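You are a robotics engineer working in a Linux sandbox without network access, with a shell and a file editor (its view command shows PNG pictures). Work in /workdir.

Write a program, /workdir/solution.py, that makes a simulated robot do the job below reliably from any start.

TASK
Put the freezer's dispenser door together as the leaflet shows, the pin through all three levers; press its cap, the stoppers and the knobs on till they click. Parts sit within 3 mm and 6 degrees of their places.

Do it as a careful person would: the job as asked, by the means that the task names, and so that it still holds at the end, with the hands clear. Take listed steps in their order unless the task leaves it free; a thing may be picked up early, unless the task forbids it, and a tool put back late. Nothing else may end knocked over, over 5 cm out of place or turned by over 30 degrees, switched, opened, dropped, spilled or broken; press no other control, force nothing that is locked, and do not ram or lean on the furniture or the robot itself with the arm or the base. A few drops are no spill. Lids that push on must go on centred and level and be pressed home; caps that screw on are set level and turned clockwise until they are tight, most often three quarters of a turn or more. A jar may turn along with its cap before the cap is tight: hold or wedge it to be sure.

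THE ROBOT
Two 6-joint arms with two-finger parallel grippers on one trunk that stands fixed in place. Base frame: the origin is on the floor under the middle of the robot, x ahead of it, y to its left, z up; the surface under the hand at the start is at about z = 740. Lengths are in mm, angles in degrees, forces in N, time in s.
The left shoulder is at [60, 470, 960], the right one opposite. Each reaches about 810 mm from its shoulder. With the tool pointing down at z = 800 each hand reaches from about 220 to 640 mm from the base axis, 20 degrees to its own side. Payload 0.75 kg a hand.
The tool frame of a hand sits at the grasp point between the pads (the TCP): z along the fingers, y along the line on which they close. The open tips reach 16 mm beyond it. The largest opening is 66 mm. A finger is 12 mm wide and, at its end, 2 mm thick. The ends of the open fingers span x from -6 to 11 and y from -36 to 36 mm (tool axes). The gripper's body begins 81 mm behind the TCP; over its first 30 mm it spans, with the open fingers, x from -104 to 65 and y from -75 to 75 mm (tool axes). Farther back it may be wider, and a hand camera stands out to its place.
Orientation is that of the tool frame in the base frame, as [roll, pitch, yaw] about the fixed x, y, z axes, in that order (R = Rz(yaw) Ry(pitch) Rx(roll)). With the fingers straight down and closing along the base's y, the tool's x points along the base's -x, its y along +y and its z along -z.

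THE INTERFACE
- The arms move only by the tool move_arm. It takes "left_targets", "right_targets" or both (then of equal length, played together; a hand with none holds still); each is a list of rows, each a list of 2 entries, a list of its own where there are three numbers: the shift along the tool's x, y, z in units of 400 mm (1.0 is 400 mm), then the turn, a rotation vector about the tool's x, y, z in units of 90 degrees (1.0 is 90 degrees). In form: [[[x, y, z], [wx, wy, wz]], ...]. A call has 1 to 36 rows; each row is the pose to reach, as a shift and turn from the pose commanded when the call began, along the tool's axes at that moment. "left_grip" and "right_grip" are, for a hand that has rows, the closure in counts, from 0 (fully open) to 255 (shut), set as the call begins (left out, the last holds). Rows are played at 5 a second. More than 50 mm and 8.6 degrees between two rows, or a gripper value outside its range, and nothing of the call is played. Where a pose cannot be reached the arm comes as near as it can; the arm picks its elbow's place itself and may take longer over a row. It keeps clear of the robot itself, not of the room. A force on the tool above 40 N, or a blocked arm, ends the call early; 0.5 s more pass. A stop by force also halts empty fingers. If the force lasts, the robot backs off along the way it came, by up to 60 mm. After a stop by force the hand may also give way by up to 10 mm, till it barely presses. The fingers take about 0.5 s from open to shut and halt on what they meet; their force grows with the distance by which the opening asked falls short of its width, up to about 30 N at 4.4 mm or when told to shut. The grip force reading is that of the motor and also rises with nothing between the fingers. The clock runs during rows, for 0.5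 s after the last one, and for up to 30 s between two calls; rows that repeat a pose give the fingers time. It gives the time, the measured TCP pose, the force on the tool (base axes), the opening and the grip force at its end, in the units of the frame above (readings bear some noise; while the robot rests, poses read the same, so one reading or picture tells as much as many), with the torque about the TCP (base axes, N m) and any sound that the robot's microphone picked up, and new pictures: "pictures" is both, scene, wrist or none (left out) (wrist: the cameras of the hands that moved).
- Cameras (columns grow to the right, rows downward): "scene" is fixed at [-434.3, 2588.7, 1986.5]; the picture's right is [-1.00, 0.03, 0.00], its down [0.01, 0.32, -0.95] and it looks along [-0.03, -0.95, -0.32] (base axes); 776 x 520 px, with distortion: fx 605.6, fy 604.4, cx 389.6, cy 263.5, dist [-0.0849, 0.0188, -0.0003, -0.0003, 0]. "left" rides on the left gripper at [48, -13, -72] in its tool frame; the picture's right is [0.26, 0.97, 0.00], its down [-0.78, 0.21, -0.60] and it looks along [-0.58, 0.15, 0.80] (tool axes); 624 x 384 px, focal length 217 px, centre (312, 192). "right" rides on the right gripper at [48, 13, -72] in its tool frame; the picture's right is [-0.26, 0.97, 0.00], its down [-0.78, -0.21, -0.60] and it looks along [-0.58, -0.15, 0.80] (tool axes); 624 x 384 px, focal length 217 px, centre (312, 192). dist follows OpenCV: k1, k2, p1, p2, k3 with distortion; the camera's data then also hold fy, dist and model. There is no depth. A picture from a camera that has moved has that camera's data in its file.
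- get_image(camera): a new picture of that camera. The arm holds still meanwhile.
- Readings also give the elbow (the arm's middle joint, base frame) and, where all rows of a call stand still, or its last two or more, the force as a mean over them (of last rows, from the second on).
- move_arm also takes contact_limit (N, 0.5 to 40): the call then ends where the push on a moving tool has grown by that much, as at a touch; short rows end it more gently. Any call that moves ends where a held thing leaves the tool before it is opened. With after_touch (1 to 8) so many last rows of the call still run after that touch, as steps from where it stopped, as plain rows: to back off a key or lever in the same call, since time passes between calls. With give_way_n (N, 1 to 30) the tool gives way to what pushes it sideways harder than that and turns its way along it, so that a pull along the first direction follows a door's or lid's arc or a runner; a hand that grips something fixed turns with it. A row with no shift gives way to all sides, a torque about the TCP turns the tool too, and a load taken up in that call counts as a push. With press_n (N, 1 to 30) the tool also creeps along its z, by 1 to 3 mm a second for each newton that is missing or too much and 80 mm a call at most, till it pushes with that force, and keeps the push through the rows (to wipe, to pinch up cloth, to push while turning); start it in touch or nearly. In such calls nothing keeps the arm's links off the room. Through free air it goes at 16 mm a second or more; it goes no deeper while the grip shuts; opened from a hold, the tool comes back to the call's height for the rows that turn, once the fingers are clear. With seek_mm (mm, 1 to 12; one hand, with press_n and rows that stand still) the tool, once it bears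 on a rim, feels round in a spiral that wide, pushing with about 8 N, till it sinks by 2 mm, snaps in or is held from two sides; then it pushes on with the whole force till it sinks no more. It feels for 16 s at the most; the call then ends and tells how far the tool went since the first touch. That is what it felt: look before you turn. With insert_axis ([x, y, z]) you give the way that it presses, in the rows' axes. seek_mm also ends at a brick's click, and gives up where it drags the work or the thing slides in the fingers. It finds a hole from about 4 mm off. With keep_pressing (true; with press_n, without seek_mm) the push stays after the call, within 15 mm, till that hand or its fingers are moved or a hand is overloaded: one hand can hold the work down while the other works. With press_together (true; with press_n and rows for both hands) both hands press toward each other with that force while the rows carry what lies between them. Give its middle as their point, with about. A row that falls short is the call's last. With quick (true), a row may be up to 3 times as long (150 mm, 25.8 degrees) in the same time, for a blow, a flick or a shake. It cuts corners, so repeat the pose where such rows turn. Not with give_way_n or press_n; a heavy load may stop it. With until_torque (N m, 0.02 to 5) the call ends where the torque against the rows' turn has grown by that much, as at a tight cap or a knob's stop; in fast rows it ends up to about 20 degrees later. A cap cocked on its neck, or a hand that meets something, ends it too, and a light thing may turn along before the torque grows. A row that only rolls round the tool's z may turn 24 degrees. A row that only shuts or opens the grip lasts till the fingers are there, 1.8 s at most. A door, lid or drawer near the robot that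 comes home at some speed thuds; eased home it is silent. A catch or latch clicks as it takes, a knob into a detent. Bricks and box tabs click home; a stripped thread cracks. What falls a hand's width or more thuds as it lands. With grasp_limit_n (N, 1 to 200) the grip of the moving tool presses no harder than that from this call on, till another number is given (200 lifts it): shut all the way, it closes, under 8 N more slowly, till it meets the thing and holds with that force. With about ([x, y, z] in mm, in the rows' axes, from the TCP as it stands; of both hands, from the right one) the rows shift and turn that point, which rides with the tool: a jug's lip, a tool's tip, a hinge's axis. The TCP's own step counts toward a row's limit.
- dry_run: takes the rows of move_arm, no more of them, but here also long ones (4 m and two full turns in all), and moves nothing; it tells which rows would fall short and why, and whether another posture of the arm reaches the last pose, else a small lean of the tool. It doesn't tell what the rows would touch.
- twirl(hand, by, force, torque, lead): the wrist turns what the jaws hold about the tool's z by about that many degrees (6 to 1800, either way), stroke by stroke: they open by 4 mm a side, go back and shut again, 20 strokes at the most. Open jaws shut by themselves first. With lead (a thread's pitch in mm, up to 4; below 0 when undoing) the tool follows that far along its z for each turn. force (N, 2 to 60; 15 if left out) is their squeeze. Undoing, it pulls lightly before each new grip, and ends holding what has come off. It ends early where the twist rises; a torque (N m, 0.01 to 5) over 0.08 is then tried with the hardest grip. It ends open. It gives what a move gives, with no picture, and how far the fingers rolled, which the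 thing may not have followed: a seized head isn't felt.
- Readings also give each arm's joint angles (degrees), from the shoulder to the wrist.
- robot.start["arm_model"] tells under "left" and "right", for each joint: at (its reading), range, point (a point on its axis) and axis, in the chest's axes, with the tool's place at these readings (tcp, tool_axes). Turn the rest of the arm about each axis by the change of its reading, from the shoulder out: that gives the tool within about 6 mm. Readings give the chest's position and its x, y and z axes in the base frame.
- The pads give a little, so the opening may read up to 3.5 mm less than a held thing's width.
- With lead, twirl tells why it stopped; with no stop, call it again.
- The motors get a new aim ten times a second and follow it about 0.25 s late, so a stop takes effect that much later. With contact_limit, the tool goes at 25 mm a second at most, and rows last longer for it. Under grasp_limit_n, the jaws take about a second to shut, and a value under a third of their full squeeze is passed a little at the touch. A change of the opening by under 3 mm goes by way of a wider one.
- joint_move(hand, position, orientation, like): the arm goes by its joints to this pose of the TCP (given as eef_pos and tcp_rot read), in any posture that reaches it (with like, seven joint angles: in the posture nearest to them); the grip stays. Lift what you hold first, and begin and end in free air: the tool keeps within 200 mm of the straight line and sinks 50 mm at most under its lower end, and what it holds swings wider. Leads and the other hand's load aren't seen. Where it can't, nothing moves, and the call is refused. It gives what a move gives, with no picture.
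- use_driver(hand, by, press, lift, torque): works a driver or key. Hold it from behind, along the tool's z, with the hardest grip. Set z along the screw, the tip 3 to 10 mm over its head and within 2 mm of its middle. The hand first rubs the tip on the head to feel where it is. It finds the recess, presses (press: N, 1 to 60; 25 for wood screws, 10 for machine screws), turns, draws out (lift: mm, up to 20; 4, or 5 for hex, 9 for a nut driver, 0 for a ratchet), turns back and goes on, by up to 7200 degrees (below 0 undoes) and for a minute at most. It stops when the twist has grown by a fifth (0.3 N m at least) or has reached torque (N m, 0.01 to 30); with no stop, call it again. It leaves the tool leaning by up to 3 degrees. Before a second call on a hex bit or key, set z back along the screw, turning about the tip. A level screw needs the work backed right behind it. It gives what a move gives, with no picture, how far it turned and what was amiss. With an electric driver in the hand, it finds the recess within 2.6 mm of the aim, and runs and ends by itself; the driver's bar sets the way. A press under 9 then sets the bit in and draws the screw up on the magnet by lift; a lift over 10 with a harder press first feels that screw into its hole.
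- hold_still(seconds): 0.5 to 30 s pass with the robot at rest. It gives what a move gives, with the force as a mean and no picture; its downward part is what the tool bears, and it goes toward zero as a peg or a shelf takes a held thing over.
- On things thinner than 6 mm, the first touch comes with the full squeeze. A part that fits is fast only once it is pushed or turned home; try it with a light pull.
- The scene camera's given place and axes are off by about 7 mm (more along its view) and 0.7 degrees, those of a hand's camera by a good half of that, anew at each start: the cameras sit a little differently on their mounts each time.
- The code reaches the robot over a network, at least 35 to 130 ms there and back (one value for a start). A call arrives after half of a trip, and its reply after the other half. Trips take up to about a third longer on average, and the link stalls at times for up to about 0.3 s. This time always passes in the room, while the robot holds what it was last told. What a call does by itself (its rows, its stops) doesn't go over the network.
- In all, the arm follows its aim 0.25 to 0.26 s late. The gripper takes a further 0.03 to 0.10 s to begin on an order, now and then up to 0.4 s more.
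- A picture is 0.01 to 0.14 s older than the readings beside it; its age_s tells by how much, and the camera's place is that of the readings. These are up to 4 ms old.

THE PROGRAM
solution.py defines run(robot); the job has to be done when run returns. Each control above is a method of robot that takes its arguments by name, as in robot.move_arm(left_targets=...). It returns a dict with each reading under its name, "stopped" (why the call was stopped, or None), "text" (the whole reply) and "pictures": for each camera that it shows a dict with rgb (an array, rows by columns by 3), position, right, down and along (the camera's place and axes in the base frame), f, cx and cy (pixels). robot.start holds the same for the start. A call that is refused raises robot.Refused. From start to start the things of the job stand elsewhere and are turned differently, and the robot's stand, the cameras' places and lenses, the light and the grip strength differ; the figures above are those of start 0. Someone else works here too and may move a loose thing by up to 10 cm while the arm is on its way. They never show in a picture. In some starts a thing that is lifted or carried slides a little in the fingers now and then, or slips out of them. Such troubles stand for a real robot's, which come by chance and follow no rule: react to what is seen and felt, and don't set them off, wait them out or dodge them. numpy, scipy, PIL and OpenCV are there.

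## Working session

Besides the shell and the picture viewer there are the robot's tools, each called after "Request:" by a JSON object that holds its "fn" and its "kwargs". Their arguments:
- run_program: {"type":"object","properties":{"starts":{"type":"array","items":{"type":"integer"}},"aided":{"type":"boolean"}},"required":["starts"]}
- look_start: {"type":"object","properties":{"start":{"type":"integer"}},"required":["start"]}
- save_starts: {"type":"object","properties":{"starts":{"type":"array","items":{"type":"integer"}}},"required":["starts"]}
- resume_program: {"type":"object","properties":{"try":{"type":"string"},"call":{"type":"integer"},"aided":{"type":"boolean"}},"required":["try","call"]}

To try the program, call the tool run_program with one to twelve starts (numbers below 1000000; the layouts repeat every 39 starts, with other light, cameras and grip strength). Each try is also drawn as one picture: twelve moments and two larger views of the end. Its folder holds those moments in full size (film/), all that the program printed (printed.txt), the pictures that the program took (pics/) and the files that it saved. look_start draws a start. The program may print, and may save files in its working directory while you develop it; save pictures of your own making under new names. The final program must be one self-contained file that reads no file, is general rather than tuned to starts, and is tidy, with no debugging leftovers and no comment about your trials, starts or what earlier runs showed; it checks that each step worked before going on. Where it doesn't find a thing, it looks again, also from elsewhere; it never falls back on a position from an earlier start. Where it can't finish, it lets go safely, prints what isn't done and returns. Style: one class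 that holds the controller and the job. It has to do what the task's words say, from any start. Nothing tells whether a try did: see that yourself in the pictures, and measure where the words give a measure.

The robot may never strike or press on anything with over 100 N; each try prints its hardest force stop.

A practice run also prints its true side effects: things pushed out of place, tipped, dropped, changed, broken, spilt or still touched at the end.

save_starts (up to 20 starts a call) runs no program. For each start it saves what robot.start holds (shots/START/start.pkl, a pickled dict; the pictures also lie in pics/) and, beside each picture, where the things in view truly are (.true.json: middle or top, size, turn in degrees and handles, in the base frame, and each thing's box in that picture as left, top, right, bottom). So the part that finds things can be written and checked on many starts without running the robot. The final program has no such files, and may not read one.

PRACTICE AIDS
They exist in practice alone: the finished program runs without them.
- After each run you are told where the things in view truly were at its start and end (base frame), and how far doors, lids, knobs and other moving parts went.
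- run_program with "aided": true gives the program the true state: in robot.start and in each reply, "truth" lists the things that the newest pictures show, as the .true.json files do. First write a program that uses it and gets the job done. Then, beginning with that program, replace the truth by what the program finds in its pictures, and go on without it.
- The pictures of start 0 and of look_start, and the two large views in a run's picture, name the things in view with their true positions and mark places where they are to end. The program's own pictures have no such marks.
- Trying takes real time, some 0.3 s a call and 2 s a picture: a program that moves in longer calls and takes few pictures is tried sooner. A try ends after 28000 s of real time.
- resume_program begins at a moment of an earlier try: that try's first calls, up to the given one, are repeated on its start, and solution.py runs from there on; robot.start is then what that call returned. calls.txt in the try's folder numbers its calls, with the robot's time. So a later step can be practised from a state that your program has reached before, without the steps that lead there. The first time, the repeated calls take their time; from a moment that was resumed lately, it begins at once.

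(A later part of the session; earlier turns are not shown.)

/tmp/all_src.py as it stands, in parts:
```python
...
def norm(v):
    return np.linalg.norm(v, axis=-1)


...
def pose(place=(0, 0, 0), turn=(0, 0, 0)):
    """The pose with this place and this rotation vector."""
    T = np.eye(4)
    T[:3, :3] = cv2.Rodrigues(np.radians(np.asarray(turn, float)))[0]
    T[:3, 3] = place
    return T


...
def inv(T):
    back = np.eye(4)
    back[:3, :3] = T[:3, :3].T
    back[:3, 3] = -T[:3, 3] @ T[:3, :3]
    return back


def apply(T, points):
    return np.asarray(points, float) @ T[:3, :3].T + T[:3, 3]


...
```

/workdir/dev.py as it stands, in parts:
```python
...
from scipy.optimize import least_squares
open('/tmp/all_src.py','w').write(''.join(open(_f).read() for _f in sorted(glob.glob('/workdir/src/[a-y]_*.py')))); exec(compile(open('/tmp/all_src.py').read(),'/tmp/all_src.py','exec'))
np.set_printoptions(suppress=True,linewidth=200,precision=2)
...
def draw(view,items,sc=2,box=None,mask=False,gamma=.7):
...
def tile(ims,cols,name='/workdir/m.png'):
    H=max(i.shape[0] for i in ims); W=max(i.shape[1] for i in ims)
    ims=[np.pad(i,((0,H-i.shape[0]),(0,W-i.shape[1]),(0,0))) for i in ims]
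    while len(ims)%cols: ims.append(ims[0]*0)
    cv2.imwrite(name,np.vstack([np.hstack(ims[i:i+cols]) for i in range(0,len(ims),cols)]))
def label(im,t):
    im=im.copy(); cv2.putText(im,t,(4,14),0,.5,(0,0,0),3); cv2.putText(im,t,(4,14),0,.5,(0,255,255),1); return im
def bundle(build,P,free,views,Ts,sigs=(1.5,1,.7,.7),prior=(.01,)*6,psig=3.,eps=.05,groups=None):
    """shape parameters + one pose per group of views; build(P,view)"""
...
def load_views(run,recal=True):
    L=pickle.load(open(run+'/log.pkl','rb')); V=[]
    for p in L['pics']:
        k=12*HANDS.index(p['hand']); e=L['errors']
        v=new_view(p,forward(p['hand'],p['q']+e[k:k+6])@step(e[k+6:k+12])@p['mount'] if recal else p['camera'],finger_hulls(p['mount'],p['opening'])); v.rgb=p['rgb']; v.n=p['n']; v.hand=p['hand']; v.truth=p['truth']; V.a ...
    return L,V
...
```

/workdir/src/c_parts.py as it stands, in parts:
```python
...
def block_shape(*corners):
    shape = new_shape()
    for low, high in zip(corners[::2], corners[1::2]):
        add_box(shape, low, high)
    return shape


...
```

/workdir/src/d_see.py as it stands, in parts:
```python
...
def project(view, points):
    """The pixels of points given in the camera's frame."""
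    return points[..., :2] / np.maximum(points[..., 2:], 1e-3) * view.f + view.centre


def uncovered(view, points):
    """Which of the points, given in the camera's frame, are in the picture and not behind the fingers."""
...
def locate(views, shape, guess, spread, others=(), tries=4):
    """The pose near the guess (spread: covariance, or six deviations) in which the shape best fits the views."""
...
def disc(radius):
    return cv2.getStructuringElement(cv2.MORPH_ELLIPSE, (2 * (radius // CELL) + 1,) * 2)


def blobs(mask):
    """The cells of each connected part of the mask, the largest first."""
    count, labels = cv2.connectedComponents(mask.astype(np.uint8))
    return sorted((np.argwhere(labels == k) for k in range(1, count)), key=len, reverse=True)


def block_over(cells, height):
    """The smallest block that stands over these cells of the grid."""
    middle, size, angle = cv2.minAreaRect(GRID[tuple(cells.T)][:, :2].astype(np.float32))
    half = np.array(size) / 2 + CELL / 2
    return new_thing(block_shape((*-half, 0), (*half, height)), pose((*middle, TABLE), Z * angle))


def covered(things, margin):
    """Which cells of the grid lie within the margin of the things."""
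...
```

View /workdir/m.png

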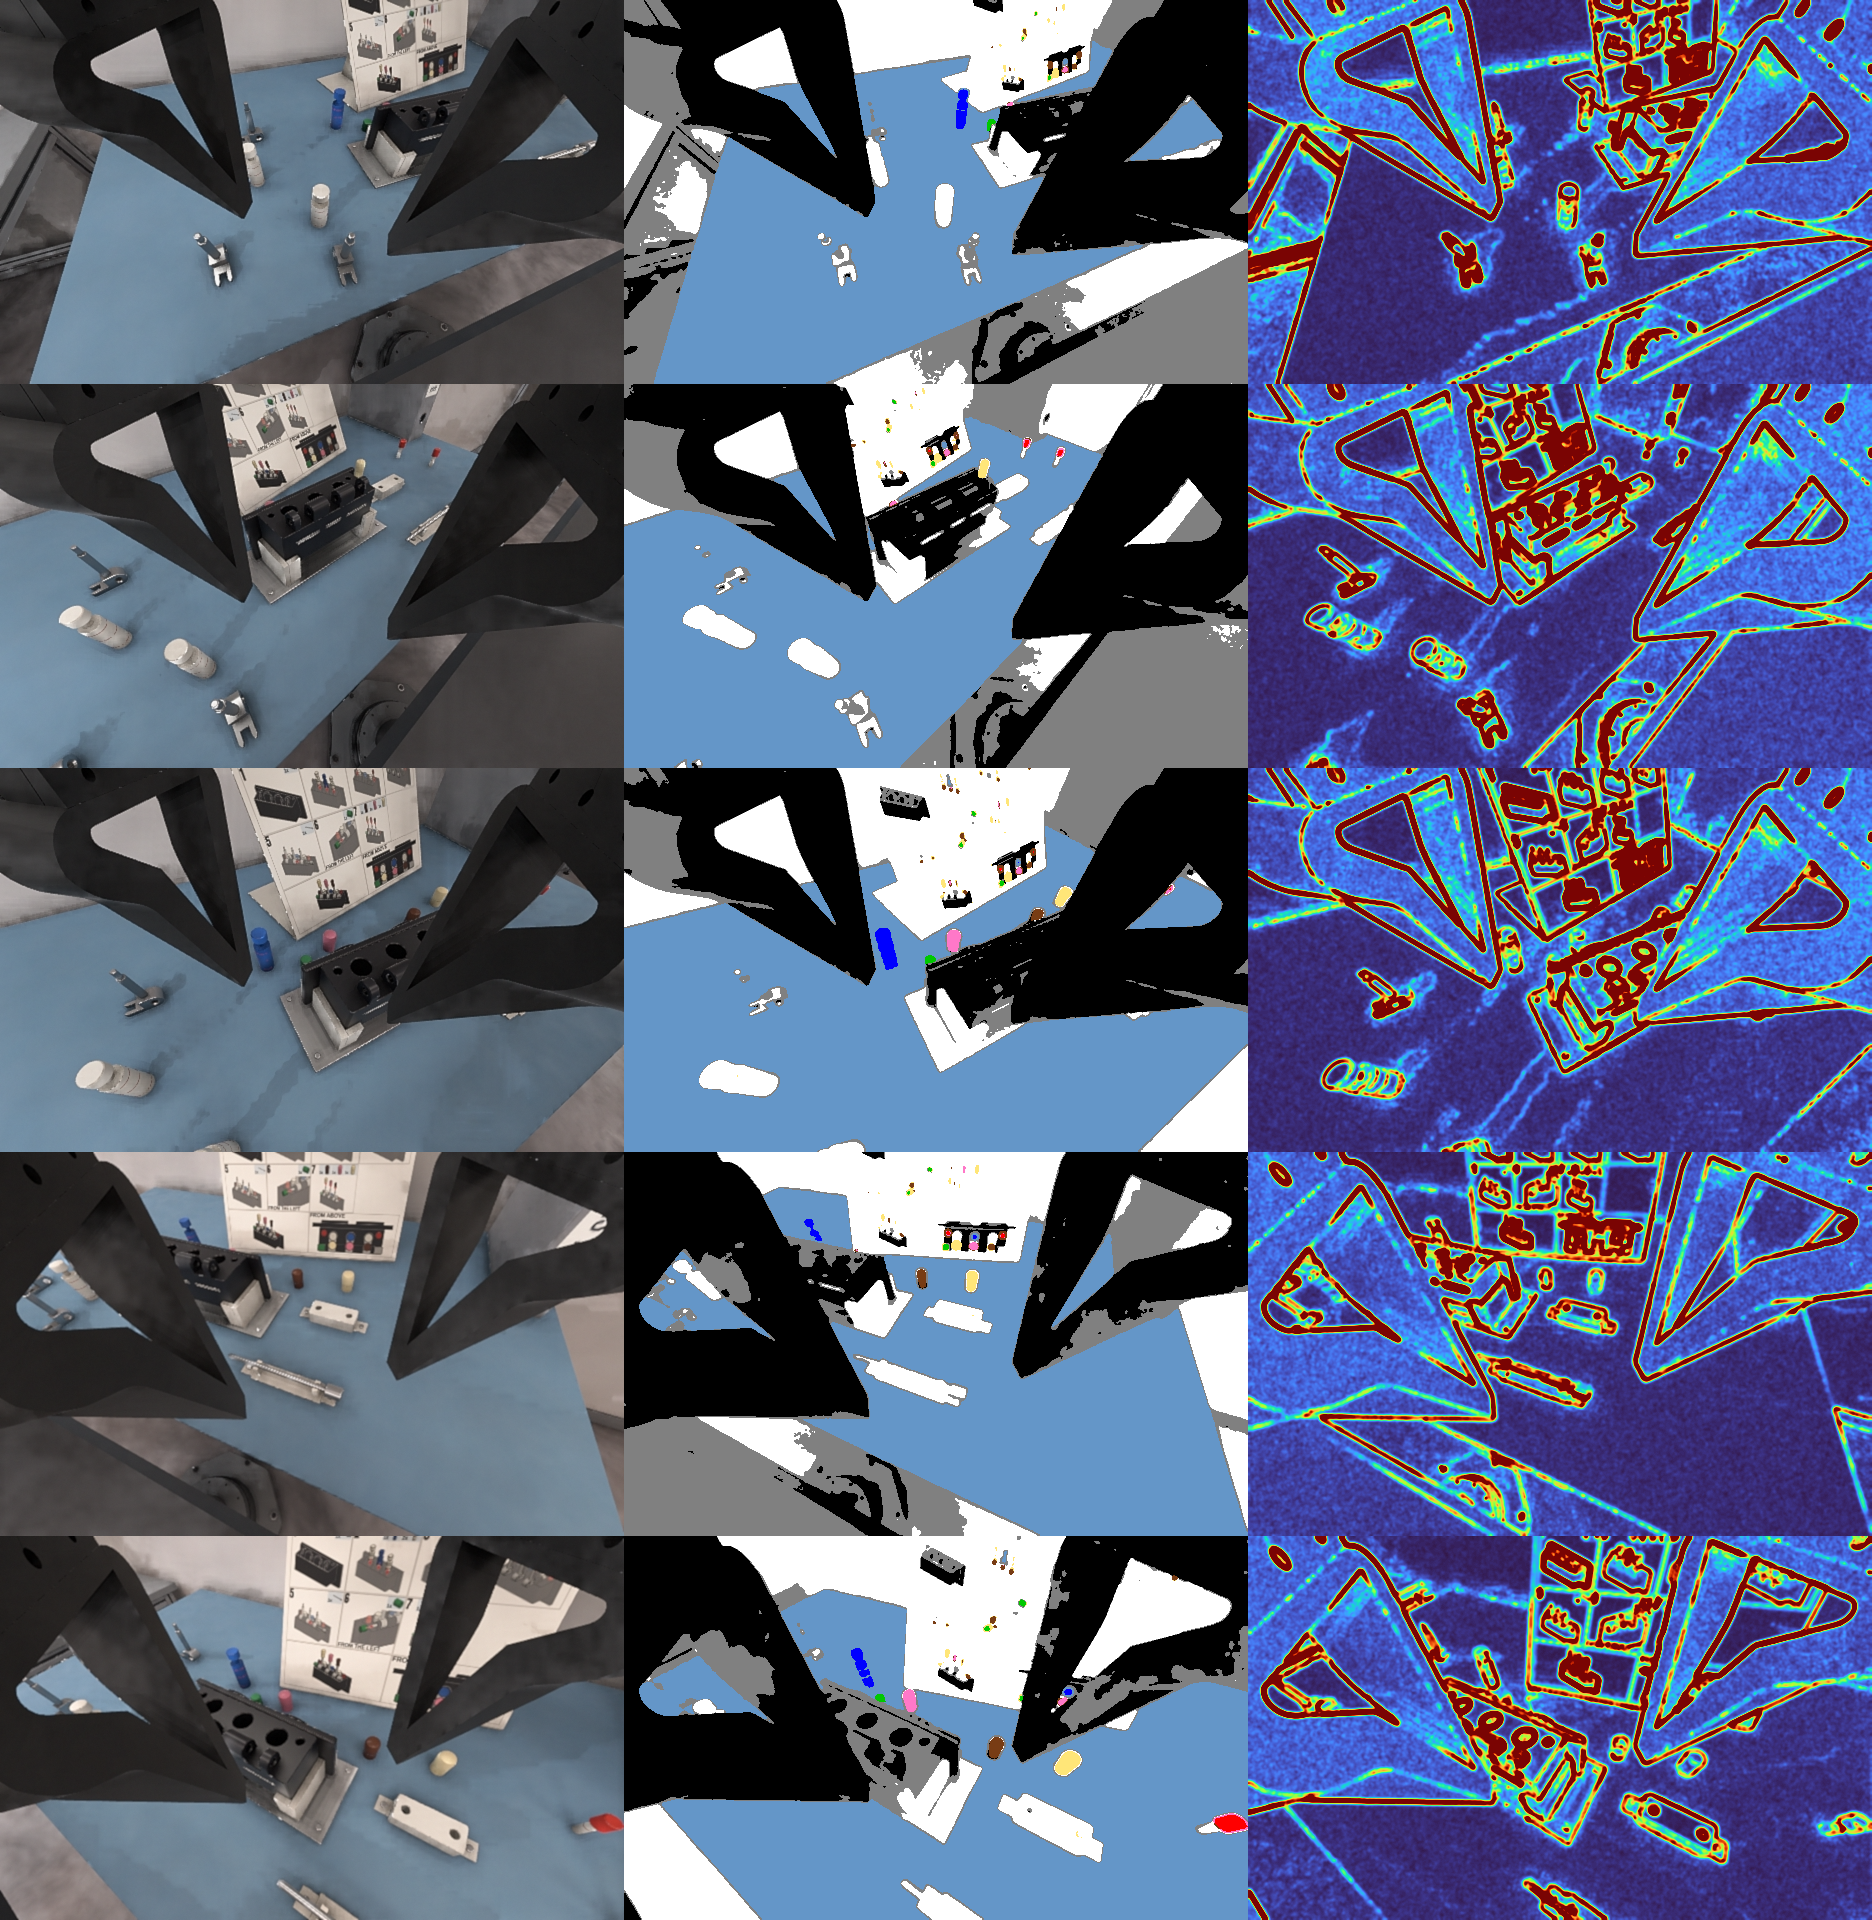

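```bash
cd /workdir && cat > ed.py <<'EOF'
def sub(f,a,b):
    f='/workdir/'+(f if '/' in f or f.endswith('.py') else __import__('glob').glob('/workdir/src/'+f+'_*.py')[0][9:]); s=open(f).read(); assert s.count(a)==1,(f,a[:60],s.count(a)); open(f,'w').write(s.replace(a,b))
EOF
python - <<'EOF'
from ed import sub
sub('f','''        top = covered([block_over(blobs(cv2.morphologyEx(np.uint8(bare > 0.5), cv2.MORPH_OPEN, disc(8)))[0], 99)], -8)
''','''        top = covered([block_over(blobs(cv2.morphologyEx(np.uint8(bare > 0.5), cv2.MORPH_OPEN, disc(8)))[0], 99)], 0)
        top = cv2.erode(np.uint8(top), disc(12)) > 0
''')
EOF
DBG=1 OMP_NUM_THREADS=1 python ft.py 019_start40
```

```text
019_start40 door True 9 guess [ 9. -1.  0.  0. -0. -0.] fit [ 0.3  0.   0.1  0.   0.  -0. ] errors 0.5
   va2 le4 va3 le3 va3 le3 pi4 kn3 kn3 kn3 st2 ca3 st3 BAD ho40 BAD cr20 le6 EXTRA block [ 762. -580.] [108. 288. 330.] EXTRA block [776.  60.] [ 96.  99. 330.] | 7 3 24 s
leaflet 1.76
   cand [ 492.  -256.   739.6] 0 0.96 0.5 351.01 6.53
   cand [ 488.  -256.   739.6] 18 0.95 0.5 350.94 8.53
   cand [ 492.  -232.   739.6] 18 0.87 0.49 351.67 33.39
   cand [ 340.  -236.   739.6] 35 0.85 0.32 343.78 6.64
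   cand [ 344.  -228.   739.6] 17 0.83 0.31 344.58 5.03
   cand [ 492.  -280.   739.6] 0 0.82 0.41 372.48 11.04
   cand [ 340.  -240.   739.6] 0 0.91 0.31 525.23 5.19
   cand [ 344.  -244.   739.6] 18 0.9 0.35 535.77 0.78
   cand [ 344.  -220.   739.6] 18 0.86 0.33 567.51 0.79
   cand [ 340.  -216.   739.6] 0 0.85 0.33 568.07 5.75
   cand [ 340.  -264.   739.6] 0 0.84 0.25 527.65 2.66
   cand [ 344.  -196.   739.6] 18 0.71 0.25 578.27 1.05
   cand [372. 272. 740.] 0 0.95 0.53 447.89 2.6
   cand [488. 352. 740.] 0 0.95 0.55 426.93 1.56
   cand [708.  80. 740.] 0 0.76 0.1 192.89 1.02
   cand [724.   80.  752.6] 19 0.75 0.33 158.55 17.98
   cand [ 660. -112.  740.] 0 0.68 0.07 437.11 0.96
   cand [596. 148. 740.] 0 0.87 0.58 415.41 0.45
   cand [372. 272. 740.] 0 0.95 0.53 447.89 2.6
   cand [708.  80. 740.] 0 0.76 0.14 175.68 0.91
   cand [724.   80.  752.6] 19 0.75 0.32 152.2 10.72
   cand [ 660. -112.  740.] 0 0.68 0.07 437.11 0.96
   cand [ 584. -432.  740.] 0 0.78 0.54 235.39 1.78
   cand [ 492. -460.  740.] 0 0.7 0.52 157.25 0.04
   cand [ 492. -460.  740.] 0 0.7 0.52 157.25 0.04
   cand [609.6 326.2 739.6] 8 0.93 0.55 832.14 4.79
   cand [606.2 338.4 739.6] 35 0.91 0.34 774.65 1.71
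   cand [610.4 341.8 739.6] 26 0.9 0.33 843.29 1.62
   cand [617.8 333.6 739.6] 17 0.87 0.31 917.8 2.58
   cand [361.8 430.4 739.6] 19 0.86 0.53 542.41 8.32
   cand [350.2 429.6 739.6] 1 0.86 0.33 556.91 1.51
   cand [361.8 430.4 739.6] 19 0.86 0.53 542.41 8.32
   cand [350.2 429.6 739.6] 1 0.86 0.33 556.91 1.51
   cand [309.8 265.6 739.6] 17 0.86 0.56 793.68 1.83
   cand [294.2 266.4 739.6] 35 0.84 0.29 809.95 0.69
   cand [297.  268.1 739.6] 30 0.84 0.26 685.13 3.45
   cand [293.3 259.  739.6] 4 0.84 0.22 772.39 0.74
   cand [361.8 430.4 739.6] 19 0.86 0.53 542.41 8.32
   cand [350.2 429.6 739.6] 1 0.86 0.33 556.91 1.51
   cand [362.7 427.  739.6] 14 0.83 0.35 553.4 14.88
   cand [353.  423.9 739.6] 6 0.83 0.26 570.67 2.04
   cand [341.3 433.  739.6] 32 0.8 0.13 530.03 1.15
   cand [364.8 441.2 739.6] 25 0.79 0.25 583.25 0.71
   cand [ 660. -108.  740.] 0 0.78 0.11 427.67 0.21
   cand [644. -36. 740.] 0 0.74 0.1 480.37 0.68
   cand [ 340. -130.  762.] 64 0.64 0.49 453.28 2.11
   cand [340. -94. 762.] 64 0.62 0.37 453.5 14.08
   cand [ 696. -276.  740.] 0 0.61 0.07 405.15 5.26
   cand [ 344. -334.  762.] 46 0.61 0.35 497.29 7.12
   cand [564.  84. 740.] 0 0.89 0.63 192.0 1.74
   cand [566.1  95.8 749.6] 27 0.87 0.37 199.03 2.22
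   cand [559.9  72.7 749.6] 8 0.87 0.36 198.61 2.51
   cand [552.   84.  749.6] 1 0.85 0.25 204.63 3.78
   cand [574.4  90.  749.6] 22 0.83 0.24 201.21 2.12
   cand [556.3  93.2 749.6] 32 0.83 0.22 208.73 4.69
   cand [ 588. -260.  740.] 0 0.98 0.63 232.42 0.67
   cand [ 571.3 -256.4  750.9] 36 0.73 0.23 241.12 4.73
   cand [ 610.2 -270.5  750.9] 16 0.71 0.23 232.51 1.51
   cand [ 581.5 -241.8  750.9] 31 0.69 0.17 232.04 3.61
   cand [584.  28. 740.] 0 0.99 0.56 330.55 0.51
   cand [568.3  20.8 750.9] 3 0.74 0.19 307.01 2.32
   cand [603.7  35.2 750.9] 21 0.72 0.17 310.54 2.54
   cand [576.8  43.7 750.9] 30 0.7 0.2 316.33 24.95
   cand [584.    7.  750.9] 10 0.69 0.12 313.83 6.66
   cand [ 564. -156.  740.] 0 0.92 0.58 301.79 1.56
   cand [ 547.  -156.   750.9] 1 0.66 0.25 324.43 11.93
   cand [ 583.7 -163.2  750.9] 17 0.64 0.21 316.21 1.75
```

View /workdir/m.png

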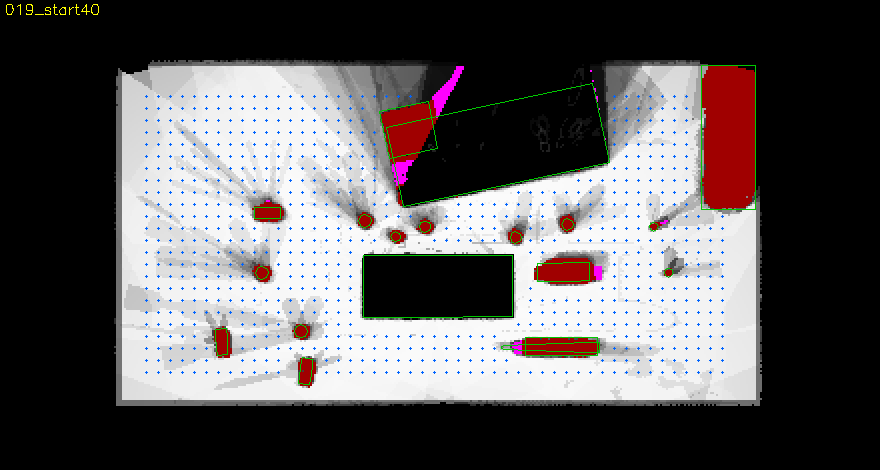

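```bash
cd /workdir && python - <<'EOF'
import pickle
L=pickle.load(open('runs/019_start40/log.pkl','rb'))
seen={}
for p in L['pics'][:24]:
    for t in p['truth']: seen[t['name'],tuple(t.get('centre',[0]))]=t
for t in seen.values(): print({k:v for k,v in t.items() if k!='box'})
print(L['door'][:3,3], L['errors'][-6:])
EOF
```

```text
{'name': 'draw valve', 'centre': [493.0, 352.0, 784.0], 'size': [26.0, 26.0, 88.0], 'yaw': 95.0, 'tilt': 0, 'foot_top_z': [740.0, 828.0]}
{'name': 'draw lever', 'centre': [355.0, 432.0, 785.0], 'size': [22.0, 56.0, 90.0], 'yaw': 93.0, 'tilt': 0, 'foot_top_z': [740.0, 830.0]}
{'name': 'twist valve', 'centre': [598.0, 147.0, 784.0], 'size': [26.0, 26.0, 88.0], 'yaw': -85.0, 'tilt': 0, 'foot_top_z': [740.0, 828.0]}
{'name': 'draw lever', 'centre': [295.0, 265.0, 785.0], 'size': [22.0, 56.0, 90.0], 'yaw': 83.0, 'tilt': 0, 'foot_top_z': [740.0, 830.0]}
{'name': 'draw valve', 'centre': [377.0, 274.0, 784.0], 'size': [26.0, 26.0, 88.0], 'yaw': -36.0, 'tilt': 0, 'foot_top_z': [740.0, 828.0]}
{'name': 'draw lever', 'centre': [614.0, 342.0, 785.0], 'size': [22.0, 56.0, 90.0], 'yaw': 1.0, 'tilt': 0, 'foot_top_z': [740.0, 830.0]}
{'name': 'pivot pin', 'centre': [346.0, -226.0, 762.0], 'size': [20.0, 20.0, 196.0], 'yaw': 0.0, 'tilt': 90, 'foot_top_z': [751.0, 773.0]}
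{'name': 'lever knob', 'centre': [590.0, -259.0, 761.0], 'size': [25.0, 25.0, 42.0], 'yaw': -96.0, 'tilt': 0, 'foot_top_z': [740.0, 782.0]}
{'name': 'lever knob', 'centre': [586.0, 26.0, 761.0], 'size': [25.0, 25.0, 42.0], 'yaw': -32.0, 'tilt': 0, 'foot_top_z': [740.0, 782.0]}
{'name': 'lever knob', 'centre': [565.0, -156.0, 761.0], 'size': [25.0, 25.0, 42.0], 'yaw': 107.0, 'tilt': 0, 'foot_top_z': [740.0, 782.0]}
{'name': 'prime stopper', 'centre': [494.0, -461.0, 764.0], 'size': [18.0, 18.0, 48.0], 'yaw': 58.0, 'tilt': 0, 'foot_top_z': [740.0, 788.0]}
{'name': 'pin cap', 'centre': [566.0, 85.0, 752.0], 'size': [20.0, 20.0, 24.0], 'yaw': 18.0, 'tilt': 0, 'foot_top_z': [740.0, 764.0]}
{'name': 'dispenser door', 'centre': [469.0, 0.0, 809.0], 'size': [244.0, 90.0, 122.0], 'yaw': -90.0, 'tilt': 0, 'foot_top_z': [748.0, 870.0]}
{'name': 'prime stopper', 'centre': [586.0, -431.0, 764.0], 'size': [18.0, 18.0, 48.0], 'yaw': 27.0, 'tilt': 0, 'foot_top_z': [740.0, 788.0]}
{'name': 'leaflet', 'centre': [766.0, -112.0, 873.0], 'size': [420.0, 193.0, 265.0], 'yaw': -78.0, 'tilt': 0, 'foot_top_z': [740.0, 1005.0]}
{'name': 'ring binder', 'centre': [770.0, -580.0, 899.0], 'size': [78.0, 285.0, 318.0], 'yaw': -90.0, 'tilt': 0, 'foot_top_z': [740.0, 1058.0]}
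[466.70289279   0.94596804 845.91416127] [-3.29710721e+00  9.45968042e-01 -8.58387343e-02 -4.16008693e-02
  1.64268178e-03  9.48683639e-02]
```

```bash
cd /workdir && cat > zc.py <<'EOF'
from dev import *
def crop(v,P,half,sc,items=()):
    p=project(v,apply(inv(v.camera),P)); h,w=v.mask.shape; r=half*v.f/apply(inv(v.camera),P)[2]; s=sc/r; x,y=w-1-p[0],h-1-p[1]
    im=draw(v,list(items),s); M=np.float32([[1,0,-(x-r)*s],[0,1,-(y-r)*s]]); return cv2.warpAffine(im,M,(2*sc,2*sc))
if __name__=='__main__':
    L,V=load_views('runs/019_start40'); ims=[]
    for P in ((492,-256,750),(342,-226,755)):
        P=np.array(P); W=[v for v in V if uncovered(v,apply(inv(v.camera),P+np.outer([-70,0,70],Y))).all()]; W.sort(key=lambda v:norm(v.camera[:3,3]-P))
        ims+=[label(crop(v,P,105,230),str(v.n)) for v in W[:8:2]]
    tile(ims,4)
EOF
OMP_NUM_THREADS=1 python zc.py && echo ok
```

```text
ok
```

View /workdir/m.png

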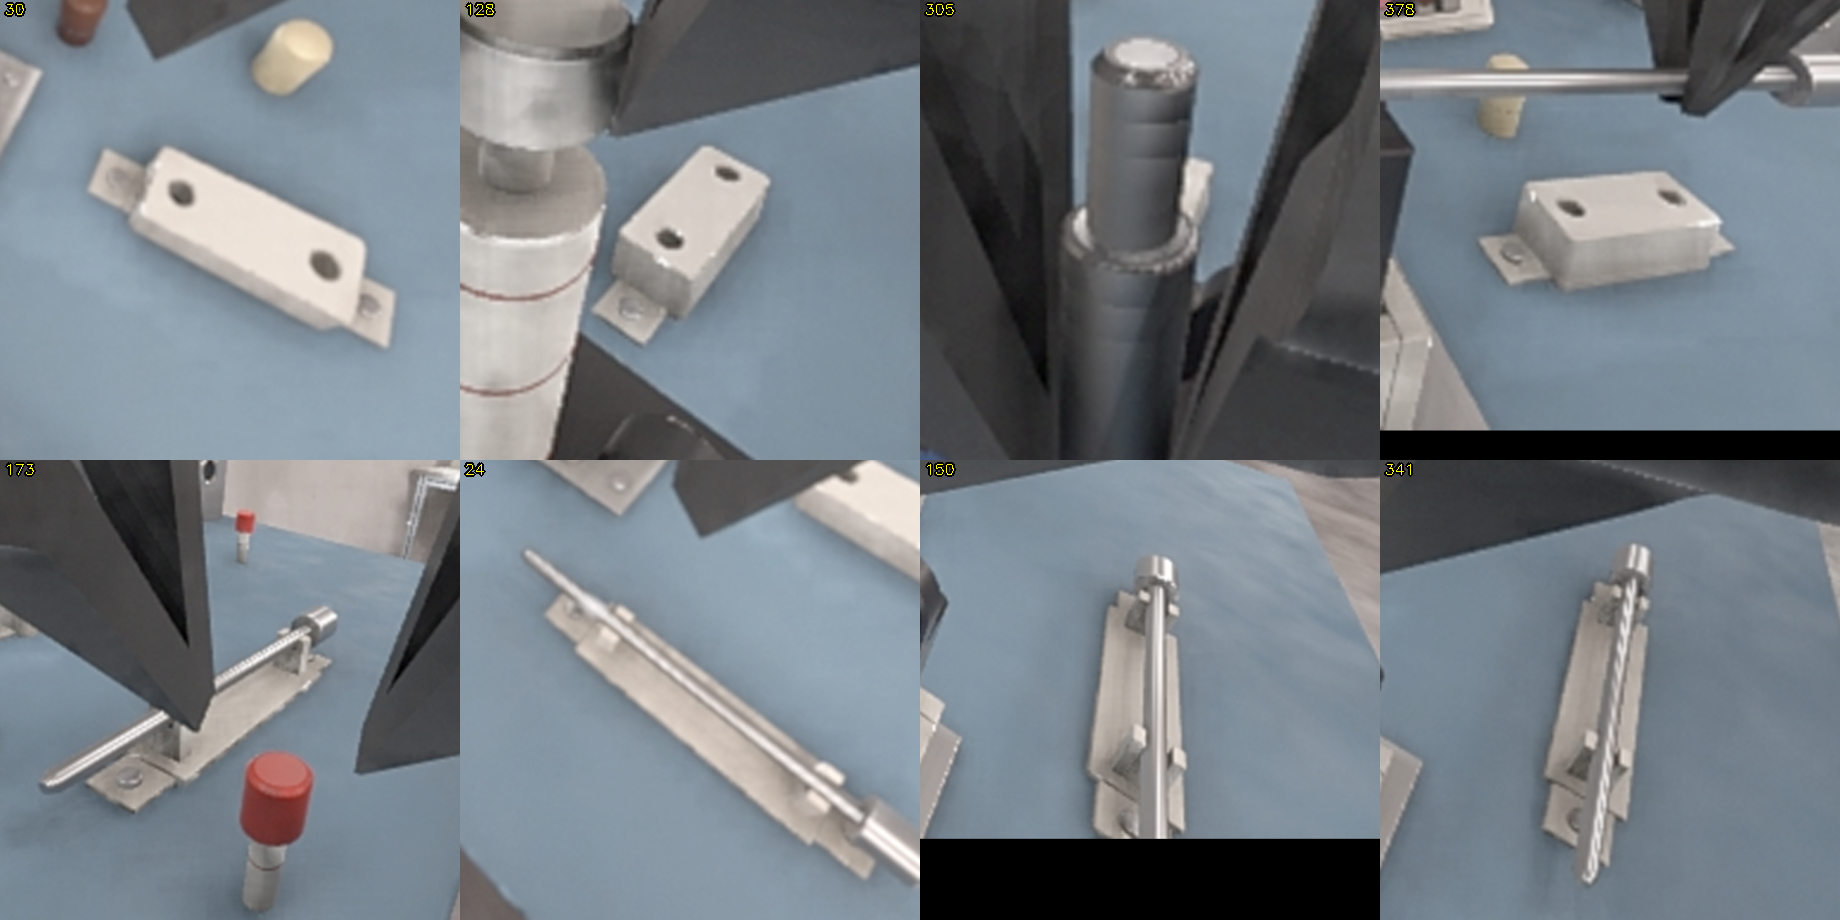

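```bash
cd /workdir && cat > hf.py <<'EOF'
from zc import *
L,V=load_views('runs/019_start40'); ims=[]
def holder(P,key=0): return block_shape((-P['a'],-P['b'],0),(P['a'],P['b'],P['h']),(-P['c'],-P['d'],0),(P['c'],P['d'],P['t']))
def cradle(P,key=0): return block_shape((-P['a'],-P['b'],0),(P['a'],P['b'],P['h']),(-P['c'],-P['d'],0),(P['c'],P['d'],P['t']),(-P['e'],-P['f']-P['g'],0),(P['e'],-P['f']+P['g'],P['k']),(-P['e'],P['f']-P['g'],0),(P['e'],P['f']+P['g'],P['k']))
for P0,build,Q,ns in (((493,-260,740),holder,dict(a=20,b=45,h=24,c=12,d=66,t=2),(30,128,378,22,24,26,38,53,45)),((342,-226,740),cradle,dict(a=16,b=60,h=4,c=12,d=82,t=2,e=11,f=52,g=4,k=26),(173,24,150,341,22,26,20,45))):
    W=[v for v in V if v.n in ns]
    for k in range(2):
        T=locate(W,build(Q),pose(P0),(4,6,.5,.2,.2,1)).pose; Q,Ts,st=bundle(build,Q,list(Q),W,[T],(2.5,2,1.5,1,.7),prior=(.01,.01,4,10,10,.1),groups=[0]*len(W))
    print({k:round(x,1) for k,x in Q.items()},Ts[0][:3,3]-L['door'][:3,3],st[:,1])
    ims+=[crop(v,np.array(P0)+Z*10,105,230,[(build(Q),Ts[0])]) for v in W[:8:2]]
tile(ims,4)
EOF
OMP_NUM_THREADS=1 python hf.py
```

```text
{'a': np.float64(17.5), 'b': np.float64(42.6), 'h': np.float64(24.3), 'c': np.float64(11.0), 'd': np.float64(65.1), 't': np.float64(3.5)} [  25.03 -260.16 -104.86] [0.58 0.69 0.58 0.7  0.57 0.25 0.67 0.64 0.64]
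{'a': np.float64(16.0), 'b': np.float64(59.0), 'h': np.float64(1.1), 'c': np.float64(11.9), 'd': np.float64(83.9), 't': np.float64(0.6), 'e': np.float64(8.4), 'f': np.float64(52.4), 'g': np.float64(0.2), 'k': np.float64(23.2)} [-125.24 -237.26 -105.49] [0.46 0.51 0.48 0.43 0.6  0.51 0.22 0.53]
```

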